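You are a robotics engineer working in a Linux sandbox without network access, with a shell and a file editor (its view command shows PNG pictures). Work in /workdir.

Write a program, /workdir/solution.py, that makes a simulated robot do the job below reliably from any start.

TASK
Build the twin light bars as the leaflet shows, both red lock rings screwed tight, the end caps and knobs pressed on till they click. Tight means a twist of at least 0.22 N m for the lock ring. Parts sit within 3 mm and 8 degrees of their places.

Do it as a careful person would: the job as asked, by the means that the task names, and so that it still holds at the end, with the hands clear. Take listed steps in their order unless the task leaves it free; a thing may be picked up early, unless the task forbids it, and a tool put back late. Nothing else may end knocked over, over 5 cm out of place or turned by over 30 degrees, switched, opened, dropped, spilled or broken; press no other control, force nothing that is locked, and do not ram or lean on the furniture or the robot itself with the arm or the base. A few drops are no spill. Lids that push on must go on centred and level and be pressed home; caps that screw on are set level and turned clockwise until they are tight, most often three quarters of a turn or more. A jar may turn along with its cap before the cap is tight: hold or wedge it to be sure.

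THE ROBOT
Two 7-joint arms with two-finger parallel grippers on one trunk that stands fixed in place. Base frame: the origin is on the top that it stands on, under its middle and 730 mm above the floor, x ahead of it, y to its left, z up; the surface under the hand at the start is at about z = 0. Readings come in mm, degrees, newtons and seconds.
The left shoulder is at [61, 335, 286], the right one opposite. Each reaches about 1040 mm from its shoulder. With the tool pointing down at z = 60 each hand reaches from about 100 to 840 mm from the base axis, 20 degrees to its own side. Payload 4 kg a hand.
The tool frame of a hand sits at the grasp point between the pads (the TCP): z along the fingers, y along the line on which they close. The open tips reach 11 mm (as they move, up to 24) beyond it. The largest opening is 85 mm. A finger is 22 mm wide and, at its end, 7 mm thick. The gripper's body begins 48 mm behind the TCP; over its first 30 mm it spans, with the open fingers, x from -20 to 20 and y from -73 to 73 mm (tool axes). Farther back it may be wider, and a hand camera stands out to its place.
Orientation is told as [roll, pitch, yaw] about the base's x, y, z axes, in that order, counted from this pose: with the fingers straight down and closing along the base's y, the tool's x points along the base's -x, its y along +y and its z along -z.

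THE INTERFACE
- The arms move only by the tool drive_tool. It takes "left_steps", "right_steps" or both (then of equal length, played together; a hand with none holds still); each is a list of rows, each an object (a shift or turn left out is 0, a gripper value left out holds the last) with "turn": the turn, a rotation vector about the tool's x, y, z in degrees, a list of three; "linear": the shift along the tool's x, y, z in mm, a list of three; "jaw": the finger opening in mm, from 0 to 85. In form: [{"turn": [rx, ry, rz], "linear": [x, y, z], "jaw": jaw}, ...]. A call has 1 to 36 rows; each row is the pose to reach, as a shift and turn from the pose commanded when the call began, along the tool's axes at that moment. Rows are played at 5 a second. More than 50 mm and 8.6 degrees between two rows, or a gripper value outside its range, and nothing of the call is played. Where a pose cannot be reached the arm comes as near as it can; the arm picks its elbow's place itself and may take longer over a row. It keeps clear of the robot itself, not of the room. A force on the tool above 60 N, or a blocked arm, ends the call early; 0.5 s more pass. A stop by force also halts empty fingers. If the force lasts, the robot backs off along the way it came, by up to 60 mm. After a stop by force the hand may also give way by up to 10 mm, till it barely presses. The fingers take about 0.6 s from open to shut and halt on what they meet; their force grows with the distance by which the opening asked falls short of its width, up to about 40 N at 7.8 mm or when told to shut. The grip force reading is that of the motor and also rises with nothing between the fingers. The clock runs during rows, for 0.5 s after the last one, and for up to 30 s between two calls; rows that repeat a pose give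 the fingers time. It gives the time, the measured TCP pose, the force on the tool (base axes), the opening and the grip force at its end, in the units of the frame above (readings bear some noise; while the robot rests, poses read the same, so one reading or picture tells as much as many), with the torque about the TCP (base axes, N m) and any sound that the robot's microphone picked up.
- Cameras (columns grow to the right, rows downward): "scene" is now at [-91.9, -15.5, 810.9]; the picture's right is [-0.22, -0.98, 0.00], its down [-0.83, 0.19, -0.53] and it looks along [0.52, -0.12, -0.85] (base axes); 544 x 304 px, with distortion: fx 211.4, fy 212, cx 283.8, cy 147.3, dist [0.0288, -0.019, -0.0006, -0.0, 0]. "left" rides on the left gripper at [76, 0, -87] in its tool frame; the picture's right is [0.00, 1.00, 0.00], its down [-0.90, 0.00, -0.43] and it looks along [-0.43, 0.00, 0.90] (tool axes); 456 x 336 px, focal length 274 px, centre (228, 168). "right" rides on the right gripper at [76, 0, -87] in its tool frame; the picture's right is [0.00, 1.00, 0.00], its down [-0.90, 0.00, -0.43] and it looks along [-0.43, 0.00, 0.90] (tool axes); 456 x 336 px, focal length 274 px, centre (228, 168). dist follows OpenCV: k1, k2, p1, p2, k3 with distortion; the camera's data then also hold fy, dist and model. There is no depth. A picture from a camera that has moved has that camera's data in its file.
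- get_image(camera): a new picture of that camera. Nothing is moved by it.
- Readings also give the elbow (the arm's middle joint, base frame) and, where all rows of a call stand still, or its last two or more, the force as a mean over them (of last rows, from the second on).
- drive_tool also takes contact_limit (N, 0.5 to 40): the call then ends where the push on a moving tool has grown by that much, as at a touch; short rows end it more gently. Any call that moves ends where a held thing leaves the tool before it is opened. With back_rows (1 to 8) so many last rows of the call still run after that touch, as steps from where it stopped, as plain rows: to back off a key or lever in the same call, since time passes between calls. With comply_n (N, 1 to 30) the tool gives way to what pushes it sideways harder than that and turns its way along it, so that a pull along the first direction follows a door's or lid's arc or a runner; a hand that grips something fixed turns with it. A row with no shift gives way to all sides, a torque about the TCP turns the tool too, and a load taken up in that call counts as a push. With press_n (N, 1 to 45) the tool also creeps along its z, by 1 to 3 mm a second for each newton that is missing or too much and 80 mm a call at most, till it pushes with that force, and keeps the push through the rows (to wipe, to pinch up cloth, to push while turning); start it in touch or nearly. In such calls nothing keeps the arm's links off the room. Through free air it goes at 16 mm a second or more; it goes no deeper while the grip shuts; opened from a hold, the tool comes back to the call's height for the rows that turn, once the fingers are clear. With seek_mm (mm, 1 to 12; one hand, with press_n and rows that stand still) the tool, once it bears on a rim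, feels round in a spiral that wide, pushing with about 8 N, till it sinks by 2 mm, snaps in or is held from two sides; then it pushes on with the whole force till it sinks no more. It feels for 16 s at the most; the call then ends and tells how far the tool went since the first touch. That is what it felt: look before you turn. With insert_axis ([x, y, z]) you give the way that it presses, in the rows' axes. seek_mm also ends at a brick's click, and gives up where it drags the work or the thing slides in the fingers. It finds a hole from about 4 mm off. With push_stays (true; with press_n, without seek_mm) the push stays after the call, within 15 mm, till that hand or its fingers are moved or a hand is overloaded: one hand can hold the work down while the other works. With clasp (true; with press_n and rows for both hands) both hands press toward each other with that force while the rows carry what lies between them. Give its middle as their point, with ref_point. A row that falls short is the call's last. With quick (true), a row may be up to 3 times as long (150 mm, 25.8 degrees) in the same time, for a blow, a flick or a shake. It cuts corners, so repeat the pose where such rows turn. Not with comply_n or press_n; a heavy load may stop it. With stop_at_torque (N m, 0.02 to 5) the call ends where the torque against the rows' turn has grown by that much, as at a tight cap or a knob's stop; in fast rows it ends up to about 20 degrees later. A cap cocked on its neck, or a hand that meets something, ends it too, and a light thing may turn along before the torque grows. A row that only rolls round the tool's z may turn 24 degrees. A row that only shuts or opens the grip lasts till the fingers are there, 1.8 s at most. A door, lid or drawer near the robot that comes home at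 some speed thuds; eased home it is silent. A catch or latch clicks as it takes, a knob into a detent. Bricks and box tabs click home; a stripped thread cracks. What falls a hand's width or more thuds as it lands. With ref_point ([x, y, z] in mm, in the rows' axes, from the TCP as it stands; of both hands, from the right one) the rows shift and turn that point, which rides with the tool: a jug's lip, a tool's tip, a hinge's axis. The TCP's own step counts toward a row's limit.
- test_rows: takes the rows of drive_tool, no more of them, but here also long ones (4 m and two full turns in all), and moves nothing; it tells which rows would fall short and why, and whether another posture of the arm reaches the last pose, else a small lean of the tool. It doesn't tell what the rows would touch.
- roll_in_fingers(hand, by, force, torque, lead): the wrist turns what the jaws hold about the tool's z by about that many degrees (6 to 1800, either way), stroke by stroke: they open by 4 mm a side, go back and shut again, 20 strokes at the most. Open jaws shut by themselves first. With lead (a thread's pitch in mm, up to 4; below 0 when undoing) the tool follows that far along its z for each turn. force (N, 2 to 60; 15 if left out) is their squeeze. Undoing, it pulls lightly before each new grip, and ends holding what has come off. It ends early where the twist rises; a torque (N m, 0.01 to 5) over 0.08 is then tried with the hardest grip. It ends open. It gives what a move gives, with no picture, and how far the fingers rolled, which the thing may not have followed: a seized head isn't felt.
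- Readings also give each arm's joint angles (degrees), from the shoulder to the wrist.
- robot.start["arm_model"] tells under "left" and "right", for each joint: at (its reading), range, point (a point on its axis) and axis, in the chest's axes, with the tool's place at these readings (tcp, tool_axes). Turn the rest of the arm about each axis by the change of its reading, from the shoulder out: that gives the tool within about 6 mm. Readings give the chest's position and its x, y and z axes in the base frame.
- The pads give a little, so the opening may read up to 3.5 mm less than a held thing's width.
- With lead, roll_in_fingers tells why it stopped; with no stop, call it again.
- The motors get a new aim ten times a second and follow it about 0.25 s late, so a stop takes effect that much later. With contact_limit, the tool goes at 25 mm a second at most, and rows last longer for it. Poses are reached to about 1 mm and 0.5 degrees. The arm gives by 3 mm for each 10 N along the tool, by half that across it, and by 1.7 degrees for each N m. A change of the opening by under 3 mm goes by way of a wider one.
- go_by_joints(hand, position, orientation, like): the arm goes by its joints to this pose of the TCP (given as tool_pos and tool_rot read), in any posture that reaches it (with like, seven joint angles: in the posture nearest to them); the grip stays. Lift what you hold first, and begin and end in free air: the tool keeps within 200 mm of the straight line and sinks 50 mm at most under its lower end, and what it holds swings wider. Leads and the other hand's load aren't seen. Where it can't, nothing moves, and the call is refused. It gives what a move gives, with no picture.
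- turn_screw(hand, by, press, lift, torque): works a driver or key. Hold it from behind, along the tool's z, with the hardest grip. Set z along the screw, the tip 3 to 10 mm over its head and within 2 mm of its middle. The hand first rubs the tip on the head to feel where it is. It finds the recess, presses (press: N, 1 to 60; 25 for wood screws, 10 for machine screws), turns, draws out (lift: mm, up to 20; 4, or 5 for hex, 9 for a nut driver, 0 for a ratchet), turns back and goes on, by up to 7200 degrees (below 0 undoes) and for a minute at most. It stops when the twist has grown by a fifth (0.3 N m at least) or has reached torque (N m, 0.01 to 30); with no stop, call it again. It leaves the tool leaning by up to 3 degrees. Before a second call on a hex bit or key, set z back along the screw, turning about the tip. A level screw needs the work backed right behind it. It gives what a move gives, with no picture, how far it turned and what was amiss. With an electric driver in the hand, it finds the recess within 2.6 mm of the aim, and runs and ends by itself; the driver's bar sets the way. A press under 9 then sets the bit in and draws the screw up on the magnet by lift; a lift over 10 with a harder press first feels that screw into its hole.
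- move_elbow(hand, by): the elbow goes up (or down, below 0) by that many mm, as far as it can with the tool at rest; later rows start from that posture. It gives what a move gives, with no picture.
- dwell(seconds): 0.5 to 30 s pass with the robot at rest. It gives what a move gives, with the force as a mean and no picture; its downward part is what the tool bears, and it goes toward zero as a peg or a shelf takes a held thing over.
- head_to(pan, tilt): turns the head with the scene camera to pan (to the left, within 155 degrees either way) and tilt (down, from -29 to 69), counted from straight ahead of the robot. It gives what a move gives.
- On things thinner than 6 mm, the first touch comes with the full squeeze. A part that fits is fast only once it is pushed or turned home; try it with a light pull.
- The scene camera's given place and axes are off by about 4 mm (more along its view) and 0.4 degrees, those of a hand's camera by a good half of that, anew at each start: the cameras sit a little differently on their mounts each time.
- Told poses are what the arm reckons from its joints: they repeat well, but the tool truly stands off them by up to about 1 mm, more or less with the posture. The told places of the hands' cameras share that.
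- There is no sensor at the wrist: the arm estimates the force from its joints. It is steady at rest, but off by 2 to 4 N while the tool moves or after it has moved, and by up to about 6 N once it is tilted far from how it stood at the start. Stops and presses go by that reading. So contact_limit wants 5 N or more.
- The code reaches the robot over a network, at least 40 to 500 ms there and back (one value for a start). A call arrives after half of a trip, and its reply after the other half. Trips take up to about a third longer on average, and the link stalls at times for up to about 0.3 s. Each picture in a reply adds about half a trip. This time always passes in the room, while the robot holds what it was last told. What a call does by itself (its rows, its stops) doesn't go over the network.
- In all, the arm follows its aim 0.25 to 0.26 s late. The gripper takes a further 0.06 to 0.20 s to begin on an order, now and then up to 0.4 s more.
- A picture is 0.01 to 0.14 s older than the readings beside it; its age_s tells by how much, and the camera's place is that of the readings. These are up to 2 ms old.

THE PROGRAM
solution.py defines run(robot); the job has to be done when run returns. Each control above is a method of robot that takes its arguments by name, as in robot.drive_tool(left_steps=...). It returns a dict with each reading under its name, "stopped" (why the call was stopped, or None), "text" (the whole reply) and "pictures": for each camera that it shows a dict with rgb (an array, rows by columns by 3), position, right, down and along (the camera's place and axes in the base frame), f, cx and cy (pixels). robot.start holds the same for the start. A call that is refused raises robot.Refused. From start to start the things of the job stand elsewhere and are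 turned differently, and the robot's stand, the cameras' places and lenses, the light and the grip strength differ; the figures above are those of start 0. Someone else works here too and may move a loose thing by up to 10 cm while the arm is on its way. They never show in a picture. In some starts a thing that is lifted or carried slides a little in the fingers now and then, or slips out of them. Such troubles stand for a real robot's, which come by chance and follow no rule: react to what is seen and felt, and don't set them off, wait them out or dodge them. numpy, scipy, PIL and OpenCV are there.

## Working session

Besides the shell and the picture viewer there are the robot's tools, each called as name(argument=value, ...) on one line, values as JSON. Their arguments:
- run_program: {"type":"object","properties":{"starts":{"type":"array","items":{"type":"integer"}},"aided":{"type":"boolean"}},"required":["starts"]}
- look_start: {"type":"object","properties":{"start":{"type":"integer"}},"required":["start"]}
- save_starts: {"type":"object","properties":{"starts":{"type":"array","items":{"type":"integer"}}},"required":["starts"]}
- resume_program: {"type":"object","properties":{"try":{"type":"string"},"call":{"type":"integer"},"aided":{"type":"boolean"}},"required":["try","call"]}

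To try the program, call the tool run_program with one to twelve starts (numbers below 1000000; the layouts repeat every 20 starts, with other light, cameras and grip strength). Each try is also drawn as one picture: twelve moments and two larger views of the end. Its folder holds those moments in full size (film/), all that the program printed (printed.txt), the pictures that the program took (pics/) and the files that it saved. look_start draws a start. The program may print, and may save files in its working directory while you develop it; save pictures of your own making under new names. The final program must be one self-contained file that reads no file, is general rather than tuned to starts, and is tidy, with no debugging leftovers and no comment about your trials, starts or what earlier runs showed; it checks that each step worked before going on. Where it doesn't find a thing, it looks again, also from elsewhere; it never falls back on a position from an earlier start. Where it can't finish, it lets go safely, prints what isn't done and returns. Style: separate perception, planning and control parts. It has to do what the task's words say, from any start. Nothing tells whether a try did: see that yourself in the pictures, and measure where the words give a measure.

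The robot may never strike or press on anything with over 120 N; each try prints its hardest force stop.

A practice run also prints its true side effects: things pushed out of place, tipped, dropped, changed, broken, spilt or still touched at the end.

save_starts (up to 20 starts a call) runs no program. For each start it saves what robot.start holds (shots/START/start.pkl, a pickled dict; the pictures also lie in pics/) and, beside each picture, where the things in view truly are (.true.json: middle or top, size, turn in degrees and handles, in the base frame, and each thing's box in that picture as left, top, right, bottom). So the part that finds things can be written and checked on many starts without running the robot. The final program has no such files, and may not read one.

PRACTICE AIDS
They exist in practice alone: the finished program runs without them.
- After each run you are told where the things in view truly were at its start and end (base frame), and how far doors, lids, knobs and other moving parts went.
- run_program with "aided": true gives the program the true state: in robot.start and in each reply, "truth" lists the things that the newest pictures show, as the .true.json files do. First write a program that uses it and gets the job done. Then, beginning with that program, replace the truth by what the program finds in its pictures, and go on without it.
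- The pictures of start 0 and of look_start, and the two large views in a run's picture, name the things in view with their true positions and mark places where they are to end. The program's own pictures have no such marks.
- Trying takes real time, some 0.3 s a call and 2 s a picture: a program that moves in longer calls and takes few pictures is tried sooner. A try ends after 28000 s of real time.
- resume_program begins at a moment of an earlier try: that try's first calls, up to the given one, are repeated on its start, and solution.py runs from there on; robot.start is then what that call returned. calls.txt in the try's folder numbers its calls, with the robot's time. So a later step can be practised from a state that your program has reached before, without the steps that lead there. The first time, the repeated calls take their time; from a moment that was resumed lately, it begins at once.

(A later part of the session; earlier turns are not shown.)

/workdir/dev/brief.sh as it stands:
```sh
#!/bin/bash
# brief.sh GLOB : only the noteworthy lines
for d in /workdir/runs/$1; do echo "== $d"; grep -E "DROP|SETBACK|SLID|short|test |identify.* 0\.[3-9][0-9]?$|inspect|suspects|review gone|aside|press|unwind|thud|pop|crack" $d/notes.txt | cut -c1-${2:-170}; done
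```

run_program(starts=[100,101,102,103,104,105,106,107], aided=true)

```text
start 100: the program ran to its end; ended at 1035 s after 484 calls; force stops 0; side effects: none; picture: runs/025_start100/film.png
truly, at the start (base frame, mm): light bar plinth middle [318.0, -47.0, 24.0], turned -90.0 degrees; foot adapter middle [468.0, 33.0, 13.0], turned 54.0 degrees; light stick middle [309.0, 267.0, 54.0], turned 96.0 degrees; diffuser tube middle [380.0, 193.0, 39.0], turned -135.0 degrees; light stick middle [445.0, 261.0, 54.0], turned -17.0 degrees; diffuser tube middle [143.0, 41.0, 39.0], turned -55.0 degrees; foot adapter middle [419.0, -411.0, 13.0], turned 10.0 degrees; light stick middle [318.0, -237.0, 54.0], turned -17.0 degrees; diffuser tube middle [132.0, -229.0, 39.0], turned 47.0 degrees; light stick middle [416.0, -77.0, 54.0], turned -79.0 degrees; diffuser tube middle [469.0, -63.0, 39.0], turned 138.0 degrees; battery pack middle [151.0, -155.0, 15.0], turned 136.0 degrees; lock ring middle [75.0, 103.0, 8.0], turned 114.0 degrees; end cap middle [278.0, 169.0, 10.0], turned 156.0 degrees; blue knob middle [194.0, 0.0, 8.0], turned 28.0 degrees; lock ring middle [396.0, -222.0, 8.0], turned -102.0 degrees
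truly, at the end (base frame, mm): light bar plinth middle [318.0, -47.0, 24.0], turned -90.0 degrees; light stick middle [319.0, -142.0, 204.0], turned 1.0 degrees; diffuser tube middle [318.0, -142.0, 205.0], turned -74.0 degrees; diffuser tube middle [317.0, 48.0, 109.0], turned -75.0 degrees; diffuser tube middle [318.0, 47.0, 205.0], turned -13.0 degrees; diffuser tube middle [319.0, -142.0, 109.0], turned 138.0 degrees; battery pack middle [335.0, -47.0, 27.0], turned -89.0 degrees; lock ring middle [317.0, 48.0, 39.0], turned 58.0 degrees; end cap middle [318.0, 47.0, 256.0], turned 146.0 degrees; blue knob middle [293.0, -19.0, 37.0], turned 89.0 degrees; lock ring middle [319.0, -142.0, 39.0], turned -116.0 degrees; end cap middle [319.0, -142.0, 256.0], turned -126.0 degrees; white knob middle [293.0, -75.0, 37.0], turned 32.0 degrees; side grip middle [490.0, 500.0, 45.0], turned -90.0 degrees; side grip middle [490.0, 438.0, 45.0], turned -90.0 degrees; video lamp middle [412.0, 490.0, 26.0], turned -90.0 degrees
Setback: the foot adapter is not where it was.
The twin light bars are built.

start 101: the program ran to its end; ended at 1298 s after 531 calls; force stops 0; side effects: none; picture: runs/025_start101/film.png
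truly, at the start (base frame, mm): light bar plinth middle [307.0, 20.0, 24.0], turned -90.0 degrees; foot adapter middle [434.0, -96.0, 13.0], turned -97.0 degrees; light stick middle [584.0, 255.0, 54.0], turned 5.0 degrees; diffuser tube middle [204.0, 135.0, 39.0], turned -161.0 degrees; light stick middle [355.0, 198.0, 54.0], turned 141.0 degrees; diffuser tube middle [183.0, 228.0, 39.0], turned -139.0 degrees; foot adapter middle [102.0, -185.0, 13.0], turned 149.0 degrees; light stick middle [431.0, 26.0, 54.0], turned -43.0 degrees; diffuser tube middle [405.0, 134.0, 39.0], turned -26.0 degrees; light stick middle [350.0, -274.0, 54.0], turned 156.0 degrees; diffuser tube middle [159.0, -29.0, 39.0], turned 39.0 degrees; battery pack middle [122.0, 37.0, 15.0], turned 162.0 degrees; lock ring middle [465.0, 211.0, 8.0], turned -29.0 degrees; end cap middle [337.0, 291.0, 10.0], turned 15.0 degrees; blue knob middle [455.0, -34.0, 8.0], turned -70.0 degrees; lock ring middle [414.0, -191.0, 8.0], turned -13.0 degrees
truly, at the end (base frame, mm): light bar plinth middle [307.0, 20.0, 24.0], turned -90.0 degrees; light stick middle [307.0, -75.0, 204.0], turned -179.0 degrees; diffuser tube middle [307.0, 114.0, 109.0], turned -171.0 degrees; light stick middle [307.0, 114.0, 108.0], turned 178.0 degrees; diffuser tube middle [308.0, -75.0, 205.0], turned -170.0 degrees; light stick middle [307.0, -75.0, 108.0], turned 0.0 degrees; diffuser tube middle [307.0, 115.0, 205.0], turned -37.0 degrees; light stick middle [307.0, 114.0, 204.0], turned -90.0 degrees; diffuser tube middle [307.0, -75.0, 109.0], turned 48.0 degrees; battery pack middle [324.0, 19.0, 27.0], turned -90.0 degrees; lock ring middle [308.0, 115.0, 39.0], turned -37.0 degrees; end cap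 middle [307.0, -75.0, 256.0], turned -85.0 degrees; blue knob middle [282.0, 48.0, 37.0], turned 31.0 degrees; lock ring middle [307.0, -75.0, 39.0], turned 4.0 degrees; end cap middle [307.0, 114.0, 256.0], turned 65.0 degrees; white knob middle [282.0, -8.0, 37.0], turned -75.0 degrees
Setback: no foot adapter is found within reach.
The twin light bars are built.

start 102: the program ran to its end; ended at 1024 s after 472 calls; force stops 0; side effects: none; picture: runs/025_start102/film.png
truly, at the start (base frame, mm): light bar plinth middle [327.0, -28.0, 24.0], turned -74.0 degrees; foot adapter middle [186.0, -55.0, 13.0], turned -143.0 degrees; light stick middle [361.0, 243.0, 54.0], turned 73.0 degrees; diffuser tube middle [477.0, 218.0, 39.0], turned -17.0 degrees; light stick middle [353.0, 291.0, 54.0], turned 5.0 degrees; diffuser tube middle [470.0, 69.0, 39.0], turned 149.0 degrees; foot adapter middle [473.0, -133.0, 13.0], turned 159.0 degrees; light stick middle [380.0, -347.0, 54.0], turned -17.0 degrees; diffuser tube middle [173.0, 35.0, 39.0], turned 4.0 degrees; light stick middle [432.0, -218.0, 54.0], turned 92.0 degrees; diffuser tube middle [133.0, -47.0, 39.0], turned 171.0 degrees; battery pack middle [232.0, 154.0, 15.0], turned 171.0 degrees; lock ring middle [396.0, 160.0, 8.0], turned 158.0 degrees; end cap middle [228.0, 291.0, 10.0], turned -87.0 degrees; blue knob middle [229.0, -215.0, 8.0], turned -167.0 degrees; lock ring middle [220.0, -285.0, 8.0], turned 53.0 degrees
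truly, at the end (base frame, mm): light bar plinth middle [328.0, -28.0, 24.0], turned -74.0 degrees; diffuser tube middle [354.0, -118.0, 205.0], turned -50.0 degrees; light stick middle [354.0, -119.0, 204.0], turned -73.0 degrees; diffuser tube middle [354.0, -118.0, 109.0], turned 145.0 degrees; light stick middle [354.0, -119.0, 108.0], turned 16.0 degrees; diffuser tube middle [301.0, 63.0, 109.0], turned -10.0 degrees; diffuser tube middle [301.0, 64.0, 205.0], turned -152.0 degrees; battery pack middle [344.0, -23.0, 27.0], turned 106.0 degrees; lock ring middle [301.0, 63.0, 39.0], turned 84.0 degrees; end cap middle [354.0, -119.0, 256.0], turned -30.0 degrees; blue knob middle [296.0, -8.0, 37.0], turned -111.0 degrees; lock ring middle [354.0, -119.0, 39.0], turned 66.0 degrees; end cap middle [301.0, 63.0, 256.0], turned 29.0 degrees; white knob middle [311.0, -62.0, 37.0], turned 92.0 degrees; side grip middle [490.0, 500.0, 45.0], turned -90.0 degrees; side grip middle [490.0, 438.0, 45.0], turned -90.0 degrees
Setback: the battery pack is not where it was.
The twin light bars are built.

start 103: the program ran to its end; ended at 907 s after 433 calls; force stops 0; side effects: none; picture: runs/025_start103/film.png
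truly, at the start (base frame, mm): light bar plinth middle [348.0, -97.0, 24.0], turned -91.0 degrees; foot adapter middle [231.0, 152.0, 13.0], turned 164.0 degrees; light stick middle [483.0, -156.0, 54.0], turned -31.0 degrees; diffuser tube middle [429.0, 63.0, 39.0], turned -8.0 degrees; light stick middle [144.0, -9.0, 54.0], turned -48.0 degrees; diffuser tube middle [486.0, -18.0, 39.0], turned -176.0 degrees; foot adapter middle [440.0, -278.0, 13.0], turned 61.0 degrees; light stick middle [435.0, -143.0, 54.0], turned -1.0 degrees; diffuser tube middle [257.0, -167.0, 39.0], turned 71.0 degrees; light stick middle [403.0, -419.0, 54.0], turned 60.0 degrees; diffuser tube middle [204.0, -249.0, 39.0], turned -165.0 degrees; battery pack middle [99.0, 84.0, 15.0], turned 99.0 degrees; lock ring middle [220.0, 81.0, 8.0], turned -133.0 degrees; end cap middle [211.0, -52.0, 10.0], turned 112.0 degrees; blue knob middle [484.0, -219.0, 8.0], turned -174.0 degrees; lock ring middle [275.0, -333.0, 8.0], turned -40.0 degrees
truly, at the end (base frame, mm): light bar plinth middle [348.0, -97.0, 24.0], turned -91.0 degrees; diffuser tube middle [350.0, -3.0, 109.0], turned -19.0 degrees; light stick middle [350.0, -2.0, 204.0], turned -91.0 degrees; diffuser tube middle [351.0, -1.0, 205.0], turned -158.0 degrees; light stick middle [350.0, -2.0, 108.0], turned 89.0 degrees; diffuser tube middle [347.0, -192.0, 109.0], turned 80.0 degrees; light stick middle [347.0, -192.0, 204.0], turned 89.0 degrees; diffuser tube middle [347.0, -191.0, 205.0], turned -146.0 degrees; battery pack middle [365.0, -97.0, 27.0], turned -91.0 degrees; lock ring middle [350.0, -2.0, 39.0], turned -167.0 degrees; end cap middle [350.0, -2.0, 256.0], turned 130.0 degrees; blue knob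 middle [323.0, -69.0, 37.0], turned -135.0 degrees; lock ring middle [346.0, -192.0, 39.0], turned -46.0 degrees; end cap middle [347.0, -192.0, 256.0], turned -26.0 degrees; white knob middle [322.0, -125.0, 37.0], turned -22.0 degrees; side grip middle [490.0, 400.0, 45.0], turned -90.0 degrees
The twin light bars are built.

start 104: the program ran to its end; ended at 1605 s after 657 calls; force stops 0; side effects: none; picture: runs/025_start104/film.png
truly, at the start (base frame, mm): light bar plinth middle [414.0, -41.0, 24.0], turned -91.0 degrees; foot adapter middle [162.0, 65.0, 13.0], turned -178.0 degrees; light stick middle [120.0, 243.0, 54.0], turned 3.0 degrees; diffuser tube middle [248.0, 232.0, 39.0], turned 28.0 degrees; light stick middle [558.0, 256.0, 54.0], turned 115.0 degrees; diffuser tube middle [273.0, 126.0, 39.0], turned -86.0 degrees; foot adapter middle [458.0, -273.0, 13.0], turned 106.0 degrees; light stick middle [163.0, -147.0, 54.0], turned -177.0 degrees; diffuser tube middle [139.0, -219.0, 39.0], turned -139.0 degrees; light stick middle [363.0, -266.0, 54.0], turned 161.0 degrees; diffuser tube middle [262.0, -94.0, 39.0], turned 156.0 degrees; battery pack middle [287.0, 27.0, 15.0], turned 0.0 degrees; lock ring middle [345.0, 155.0, 8.0], turned 102.0 degrees; end cap middle [438.0, 146.0, 10.0], turned 102.0 degrees; blue knob middle [408.0, 246.0, 8.0], turned -30.0 degrees; lock ring middle [269.0, -355.0, 8.0], turned 115.0 degrees
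truly, at the end (base frame, mm): light bar plinth middle [414.0, -41.0, 24.0], turned -91.0 degrees; light stick middle [413.0, -135.0, 204.0], turned 89.0 degrees; diffuser tube middle [413.0, -134.0, 205.0], turned -18.0 degrees; light stick middle [416.0, 54.0, 108.0], turned 89.0 degrees; diffuser tube middle [415.0, 54.0, 109.0], turned -97.0 degrees; light stick middle [416.0, 54.0, 204.0], turned -91.0 degrees; diffuser tube middle [416.0, 55.0, 205.0], turned -177.0 degrees; diffuser tube middle [414.0, -134.0, 109.0], turned 166.0 degrees; battery pack middle [431.0, -41.0, 27.0], turned -90.0 degrees; lock ring middle [416.0, 54.0, 39.0], turned 79.0 degrees; end cap middle [416.0, 54.0, 256.0], turned 101.0 degrees; blue knob middle [390.0, -12.0, 37.0], turned -39.0 degrees; lock ring middle [413.0, -136.0, 39.0], turned 123.0 degrees; end cap middle [413.0, -135.0, 256.0], turned 120.0 degrees; white knob middle [389.0, -68.0, 37.0], turned -118.0 degrees; side grip middle [490.0, 500.0, 45.0], turned -90.0 degrees
Setback: the foot adapter is not where it was.
Setback: the light stick slipped out of the fingers.
Setback: the diffuser tube slipped out of the fingers.
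The twin light bars are built.

start 105: the program ran to its end; ended at 1127 s after 478 calls; force stops 0; side effects: none; picture: runs/025_start105/film.png
truly, at the start (base frame, mm): light bar plinth middle [338.0, -11.0, 24.0], turned -90.0 degrees; foot adapter middle [470.0, 50.0, 13.0], turned 55.0 degrees; light stick middle [232.0, 87.0, 54.0], turned 71.0 degrees; diffuser tube middle [312.0, 235.0, 39.0], turned -166.0 degrees; light stick middle [439.0, 113.0, 54.0], turned -87.0 degrees; diffuser tube middle [476.0, 243.0, 39.0], turned -53.0 degrees; foot adapter middle [310.0, -211.0, 13.0], turned -18.0 degrees; light stick middle [435.0, -365.0, 54.0], turned -31.0 degrees; diffuser tube middle [378.0, -195.0, 39.0], turned -179.0 degrees; light stick middle [481.0, -85.0, 54.0], turned 4.0 degrees; diffuser tube middle [250.0, -252.0, 39.0], turned 177.0 degrees; battery pack middle [128.0, 205.0, 15.0], turned 91.0 degrees; lock ring middle [437.0, 174.0, 8.0], turned 99.0 degrees; end cap middle [434.0, -1.0, 10.0], turned -94.0 degrees; blue knob middle [222.0, -150.0, 8.0], turned -168.0 degrees; lock ring middle [378.0, -260.0, 8.0], turned -52.0 degrees
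truly, at the end (base frame, mm): light bar plinth middle [338.0, -11.0, 24.0], turned -90.0 degrees; light stick middle [340.0, 84.0, 204.0], turned 90.0 degrees; diffuser tube middle [340.0, 84.0, 205.0], turned -176.0 degrees; light stick middle [340.0, 84.0, 108.0], turned -91.0 degrees; diffuser tube middle [339.0, 84.0, 109.0], turned -83.0 degrees; light stick middle [338.0, -105.0, 204.0], turned -1.0 degrees; diffuser tube middle [338.0, -106.0, 109.0], turned -160.0 degrees; light stick middle [338.0, -105.0, 108.0], turned 0.0 degrees; diffuser tube middle [337.0, -104.0, 205.0], turned -172.0 degrees; battery pack middle [356.0, -11.0, 27.0], turned -90.0 degrees; lock ring middle [339.0, 84.0, 39.0], turned -8.0 degrees; end cap middle [340.0, 84.0, 256.0], turned -105.0 degrees; blue knob middle [314.0, 17.0, 37.0], turned -120.0 degrees; lock ring middle [338.0, -106.0, 39.0], turned -91.0 degrees; end cap middle [338.0, -105.0, 256.0], turned 15.0 degrees; white knob middle [313.0, -39.0, 37.0], turned 133.0 degrees
Setback: the foot adapter is not where it was.
The twin light bars are built.

start 106: the program ran to its end; ended at 1155 s after 498 calls; force stops 0; side effects: none; picture: runs/025_start106/film.png
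truly, at the start (base frame, mm): light bar plinth middle [263.0, -36.0, 24.0], turned -79.0 degrees; foot adapter middle [369.0, -72.0, 13.0], turned 27.0 degrees; light stick middle [243.0, 177.0, 54.0], turned -65.0 degrees; diffuser tube middle [435.0, 264.0, 39.0], turned 75.0 degrees; light stick middle [215.0, 278.0, 54.0], turned -143.0 degrees; diffuser tube middle [148.0, 46.0, 39.0], turned 81.0 degrees; foot adapter middle [442.0, -250.0, 13.0], turned 76.0 degrees; light stick middle [391.0, 37.0, 54.0], turned 69.0 degrees; diffuser tube middle [385.0, -166.0, 39.0], turned -25.0 degrees; light stick middle [135.0, -113.0, 54.0], turned 89.0 degrees; diffuser tube middle [252.0, -362.0, 39.0], turned 120.0 degrees; battery pack middle [43.0, -213.0, 15.0], turned 96.0 degrees; lock ring middle [112.0, 192.0, 8.0], turned 161.0 degrees; end cap middle [418.0, 129.0, 10.0], turned 160.0 degrees; blue knob middle [448.0, 24.0, 8.0], turned 89.0 degrees; lock ring middle [154.0, -175.0, 8.0], turned 86.0 degrees
truly, at the end (base frame, mm): light bar plinth middle [263.0, -36.0, 24.0], turned -79.0 degrees; light stick middle [245.0, 58.0, 204.0], turned -79.0 degrees; diffuser tube middle [245.0, 57.0, 205.0], turned 26.0 degrees; light stick middle [282.0, -129.0, 204.0], turned -169.0 degrees; diffuser tube middle [245.0, 58.0, 109.0], turned 62.0 degrees; light stick middle [245.0, 58.0, 108.0], turned 11.0 degrees; diffuser tube middle [282.0, -128.0, 109.0], turned -33.0 degrees; diffuser tube middle [281.0, -129.0, 205.0], turned 142.0 degrees; battery pack middle [279.0, -33.0, 27.0], turned -79.0 degrees; lock ring middle [245.0, 58.0, 39.0], turned 146.0 degrees; end cap middle [245.0, 58.0, 256.0], turned 171.0 degrees; blue knob middle [233.0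, -13.0, 37.0], turned -120.0 degrees; lock ring middle [281.0, -129.0, 39.0], turned 123.0 degrees; end cap middle [282.0, -129.0, 256.0], turned -156.0 degrees; white knob middle [244.0, -68.0, 37.0], turned -154.0 degrees; side grip middle [440.0, 500.0, 45.0], turned -90.0 degrees
Setback: the battery pack is not where it was.
The twin light bars are built.

start 107: the program ran to its end; ended at 1056 s after 443 calls; force stops 0; side effects: none; picture: runs/025_start107/film.png
truly, at the start (base frame, mm): light bar plinth middle [345.0, -35.0, 24.0], turned -94.0 degrees; foot adapter middle [232.0, 260.0, 13.0], turned -82.0 degrees; light stick middle [446.0, -45.0, 54.0], turned 147.0 degrees; diffuser tube middle [487.0, 128.0, 39.0], turned 129.0 degrees; light stick middle [486.0, 215.0, 54.0], turned -164.0 degrees; diffuser tube middle [488.0, 25.0, 39.0], turned -126.0 degrees; foot adapter middle [249.0, -346.0, 13.0], turned 138.0 degrees; light stick middle [450.0, -187.0, 54.0], turned 53.0 degrees; diffuser tube middle [481.0, -111.0, 39.0], turned 94.0 degrees; light stick middle [445.0, -251.0, 54.0], turned 153.0 degrees; diffuser tube middle [213.0, -143.0, 39.0], turned -41.0 degrees; battery pack middle [190.0, -66.0, 15.0], turned 53.0 degrees; lock ring middle [157.0, 233.0, 8.0], turned 1.0 degrees; end cap middle [310.0, 232.0, 10.0], turned -142.0 degrees; blue knob middle [396.0, 229.0, 8.0], turned 130.0 degrees; lock ring middle [171.0, -221.0, 8.0], turned 123.0 degrees
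truly, at the end (base frame, mm): light bar plinth middle [345.0, -35.0, 24.0], turned -94.0 degrees; light stick middle [351.0, 60.0, 108.0], turned 179.0 degrees; diffuser tube middle [351.0, 59.0, 205.0], turned 116.0 degrees; light stick middle [351.0, 60.0, 204.0], turned 176.0 degrees; diffuser tube middle [351.0, 59.0, 109.0], turned -130.0 degrees; light stick middle [339.0, -129.0, 108.0], turned -4.0 degrees; diffuser tube middle [339.0, -130.0, 109.0], turned 101.0 degrees; light stick middle [339.0, -129.0, 204.0], turned 87.0 degrees; diffuser tube middle [339.0, -129.0, 205.0], turned -34.0 degrees; battery pack middle [362.0, -36.0, 27.0], turned 86.0 degrees; lock ring middle [351.0, 60.0, 39.0], turned 31.0 degrees; end cap middle [339.0, -129.0, 256.0], turned -175.0 degrees; blue knob middle [322.0, -5.0, 37.0], turned 144.0 degrees; lock ring middle [339.0, -130.0, 39.0], turned 125.0 degrees; end cap middle [351.0, 60.0, 256.0], turned -86.0 degrees; white knob middle [318.0, -61.0, 37.0], turned 116.0 degrees
The twin light bars are built.
```

```bash
cd /workdir/dev; cat mkfinal.sh; ./mkfinal.sh; wc /workdir/solution.py; wc src/*.py; ./brief.sh '025_*' | head -150
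```

```text
#!/bin/bash
cd /workdir/dev; cat src/[a-i]*.py | grep -v '#DEV$' > ../solution.py; python3 -c "import sys; sys.path.insert(0,'/workdir'); import solution" && wc -l ../solution.py
python3 lint.py
1893 ../solution.py
unused: []
long: []
 1893 10705 89558 /workdir/solution.py
  195   905  7241 src/a_head.py
  166   961  7404 src/b_kit.py
  215  1283 10642 src/c_fit.py
  165  1086  8644 src/d_find.py
  251  1524 13554 src/e_depth.py
  109   698  5107 src/f_reach.py
  304  2093 16214 src/g_plan.py
  149   699  6916 src/h_arm.py
  377  1796 17669 src/i_build.py
   23    71  1111 src/z_dev.py
 1954 11116 94502 total
== /workdir/runs/025_start100
    74 SETBACK the foot adapter is not where it was
    89 suspects foot adapter [ 420 -490    8] [200   0   8] [318 -28  48] [470  32   8] [ 390 -522   26] [ 420 -405    8] [ 420 -479   13] [ 420 -412   11] [319 -47  53]
    89 inspect foot adapter [ 420. -490.    8.] right 4
    93 identify foot adapter [ 420.1 -478.6   13.4] lean 0 0.7 0.79 overlap 0.0 0.62
    110 test right hand would fall short: row 18, 19 (row 18: joint 6, 7 at its end (1 is at the shoulder); short by 8.0 mm and 84.0 degrees; another posture of the arm r
== /workdir/runs/025_start101
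    71 SETBACK no foot adapter is found within reach
    86 suspects foot adapter [342  40  48] [452  78   8] [342   0  48] [432 -95   8] [325 -12  26] [450 -38   8] [ 101 -187   13] [308 114  77] [306  20  53]
    86 inspect foot adapter [342.5  40.   48. ] left 4
    90 inspect foot adapter [452.5  77.5   8. ] left 4
    94 inspect foot adapter [342.5   0.   48. ] left 4
    98 inspect foot adapter [432.5 -95.    8. ] right 4
    102 inspect foot adapter [325.  -12.5  26. ] right 4
    106 inspect foot adapter [450.  -37.5   8. ] right 4
    110 inspect foot adapter [ 100.7 -187.1   13. ] left 4
    114 identify foot adapter [ 103.  -186.    12.7] lean 0 0.73 0.83 overlap 0.0 0.67
    114 test left hand would fall short: row 18, 19, 20, 21 (row 18: joint 7 at its end (1 is at the shoulder); short by 10.0 mm and 75.0 degrees; another posture of the 
    114 test left hand would fall short: row 14, 19 (row 14: the arm would meet the robot's body; short by 2.0 mm and 301.0 degrees; another posture of the arm reaches th
== /workdir/runs/025_start102
    50 SETBACK the battery pack is not where it was
    65 suspects battery pack [238 232  16] [238 231  15] [231 154  11] [328 -28  39]
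    65 inspect battery pack [237.5 232.5  16. ] right 4
    69 identify battery pack [240.2 231.8  14.6] lean 0 0.89 0.96 overlap 0 0.88
    108 test left hand would fall short: row 10, 11, 12, 13, 14, 15, 16, 17, 18 (row 10: joint 6, 7 at its end (1 is at the shoulder); short by 6.0 mm and 56.0 degrees; a
    108 test left hand would fall short: row 18, 19, 20 (row 18: joint 6, 7 at its end (1 is at the shoulder); short by 4.0 mm and 56.0 degrees; another posture of the ar
== /workdir/runs/025_start103
== /workdir/runs/025_start104
    69 SETBACK the foot adapter is not where it was
    84 suspects foot adapter [195  32   8] [248 182  16] [448 -62  48] [410 240   8] [442 -38  62] [178  62  36] [203  32  13] [162  65  11] [414 -41  53]
    84 inspect foot adapter [195.   32.5   8. ] right 4
    88 inspect foot adapter [247.5 182.5  16. ] right 4
    92 inspect foot adapter [447.5 -62.5  48. ] right 4
    96 inspect foot adapter [410. 240.   8.] left 4
    100 inspect foot adapter [177.5  62.5  36. ] right 4
    104 identify foot adapter [202.7  31.   12.7] lean 0 0.74 0.85 overlap 0.0 0.68
    153 reply stopped in row 16 (right hand): the held thing left the tool; the commanded pose is now the mea ['thud'] [0.7 0.  1.9]
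    153 SETBACK the light stick slipped out of the fingers
    168 suspects light stick [258 -50   8] [225  38   8] [ 168 -145  103] [ 265 -478  103] [ 442 -160   26] [402 232  36] [ 258 -508   80] [428  80  26] [562 258 103] [31
    168 inspect light stick [257.5 -50.    8. ] left 4
    172 identify light stick [240.4  -6.   10.4] lean 95 0.71 0.88 overlap 0.0 0.67
    172 plan light stick aside left 19.2 15.2 [244.4 -14.8  29.7] [32.  14.2 -0. ] 112 [282.5 -17.4  62. ] [ 52. -30.   0.] -120 ends at lean 0
    172 test left hand would fall short: row 22, 23, 24 (row 22: joint 6, 7 at its end (1 is at the shoulder); short by 1.0 mm and 26.0 degrees; another posture of the ar
    172 plan light stick aside right 19.1 15.2 [244.4 -14.8  29.7] [32.  14.2 -0. ] 112 [282.5  17.4  62. ] [-52. -30.   0.] 120 ends at lean 0
    175 inspect light stick [292.5   0.   54. ] left 4
    179 identify light stick [293.8  -0.3  54. ] lean 0 0.69 0.79 overlap 0.0 0.62
    183 push 0.4 ['thud']
    191 SETBACK the diffuser tube slipped out of the fingers
    206 suspects diffuser tube [278 152  26] [390  -8   8] [279 151  39] [317  47  11] [415 -40  53]
    206 inspect diffuser tube [277.5 152.5  26. ] left 4
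    210 identify diffuser tube [279.2 150.5  39.2] lean 0 0.76 0.94 overlap 0.0 0.74
== /workdir/runs/025_start105
    72 SETBACK the foot adapter is not where it was
    87 suspects foot adapter [ 265 -155   16] [ 312 -210    8] [375 -25  48] [468  52  16] [488 315  36] [172  82   8] [ 266 -155   13] [ 310 -210   11] [339 -10  53]
    87 inspect foot adapter [ 265. -155.   16.] left 4
    91 identify foot adapter [ 266.8 -155.2   12.8] lean 0 0.7 0.86 overlap 0.0 0.65
== /workdir/runs/025_start106
    51 plan battery pack aside left 39.2 36 [  43.  -209.8   29. ] [-14.9  -1.6   0. ] -84 [340.8 178.1  29. ] [ 7.5 13.  -0. ] 150 ends at lean 0
    54 inspect battery pack [337.5 180.   15. ] left 4
    58 identify battery pack [337.2 179.4  15.4] lean 0 0.86 0.98 overlap 0 0.85
    59 SETBACK the battery pack is not where it was
    74 suspects battery pack [355 125   8] [380  55 132] [353 123  15] [337 179  11] [262 -36  39]
    74 inspect battery pack [355. 125.   8.] left 4
    78 identify battery pack [353.7 123.2  15.3] lean 0 0.85 0.98 overlap 0 0.84
== /workdir/runs/025_start107
    89 test left hand would fall short: row 14, 15, 16, 17, 18, 19, 20, 21, 22 (row 14: joint 6, 7 at its end (1 is at the shoulder); short by 4.0 mm and 124.0 degrees; a
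```

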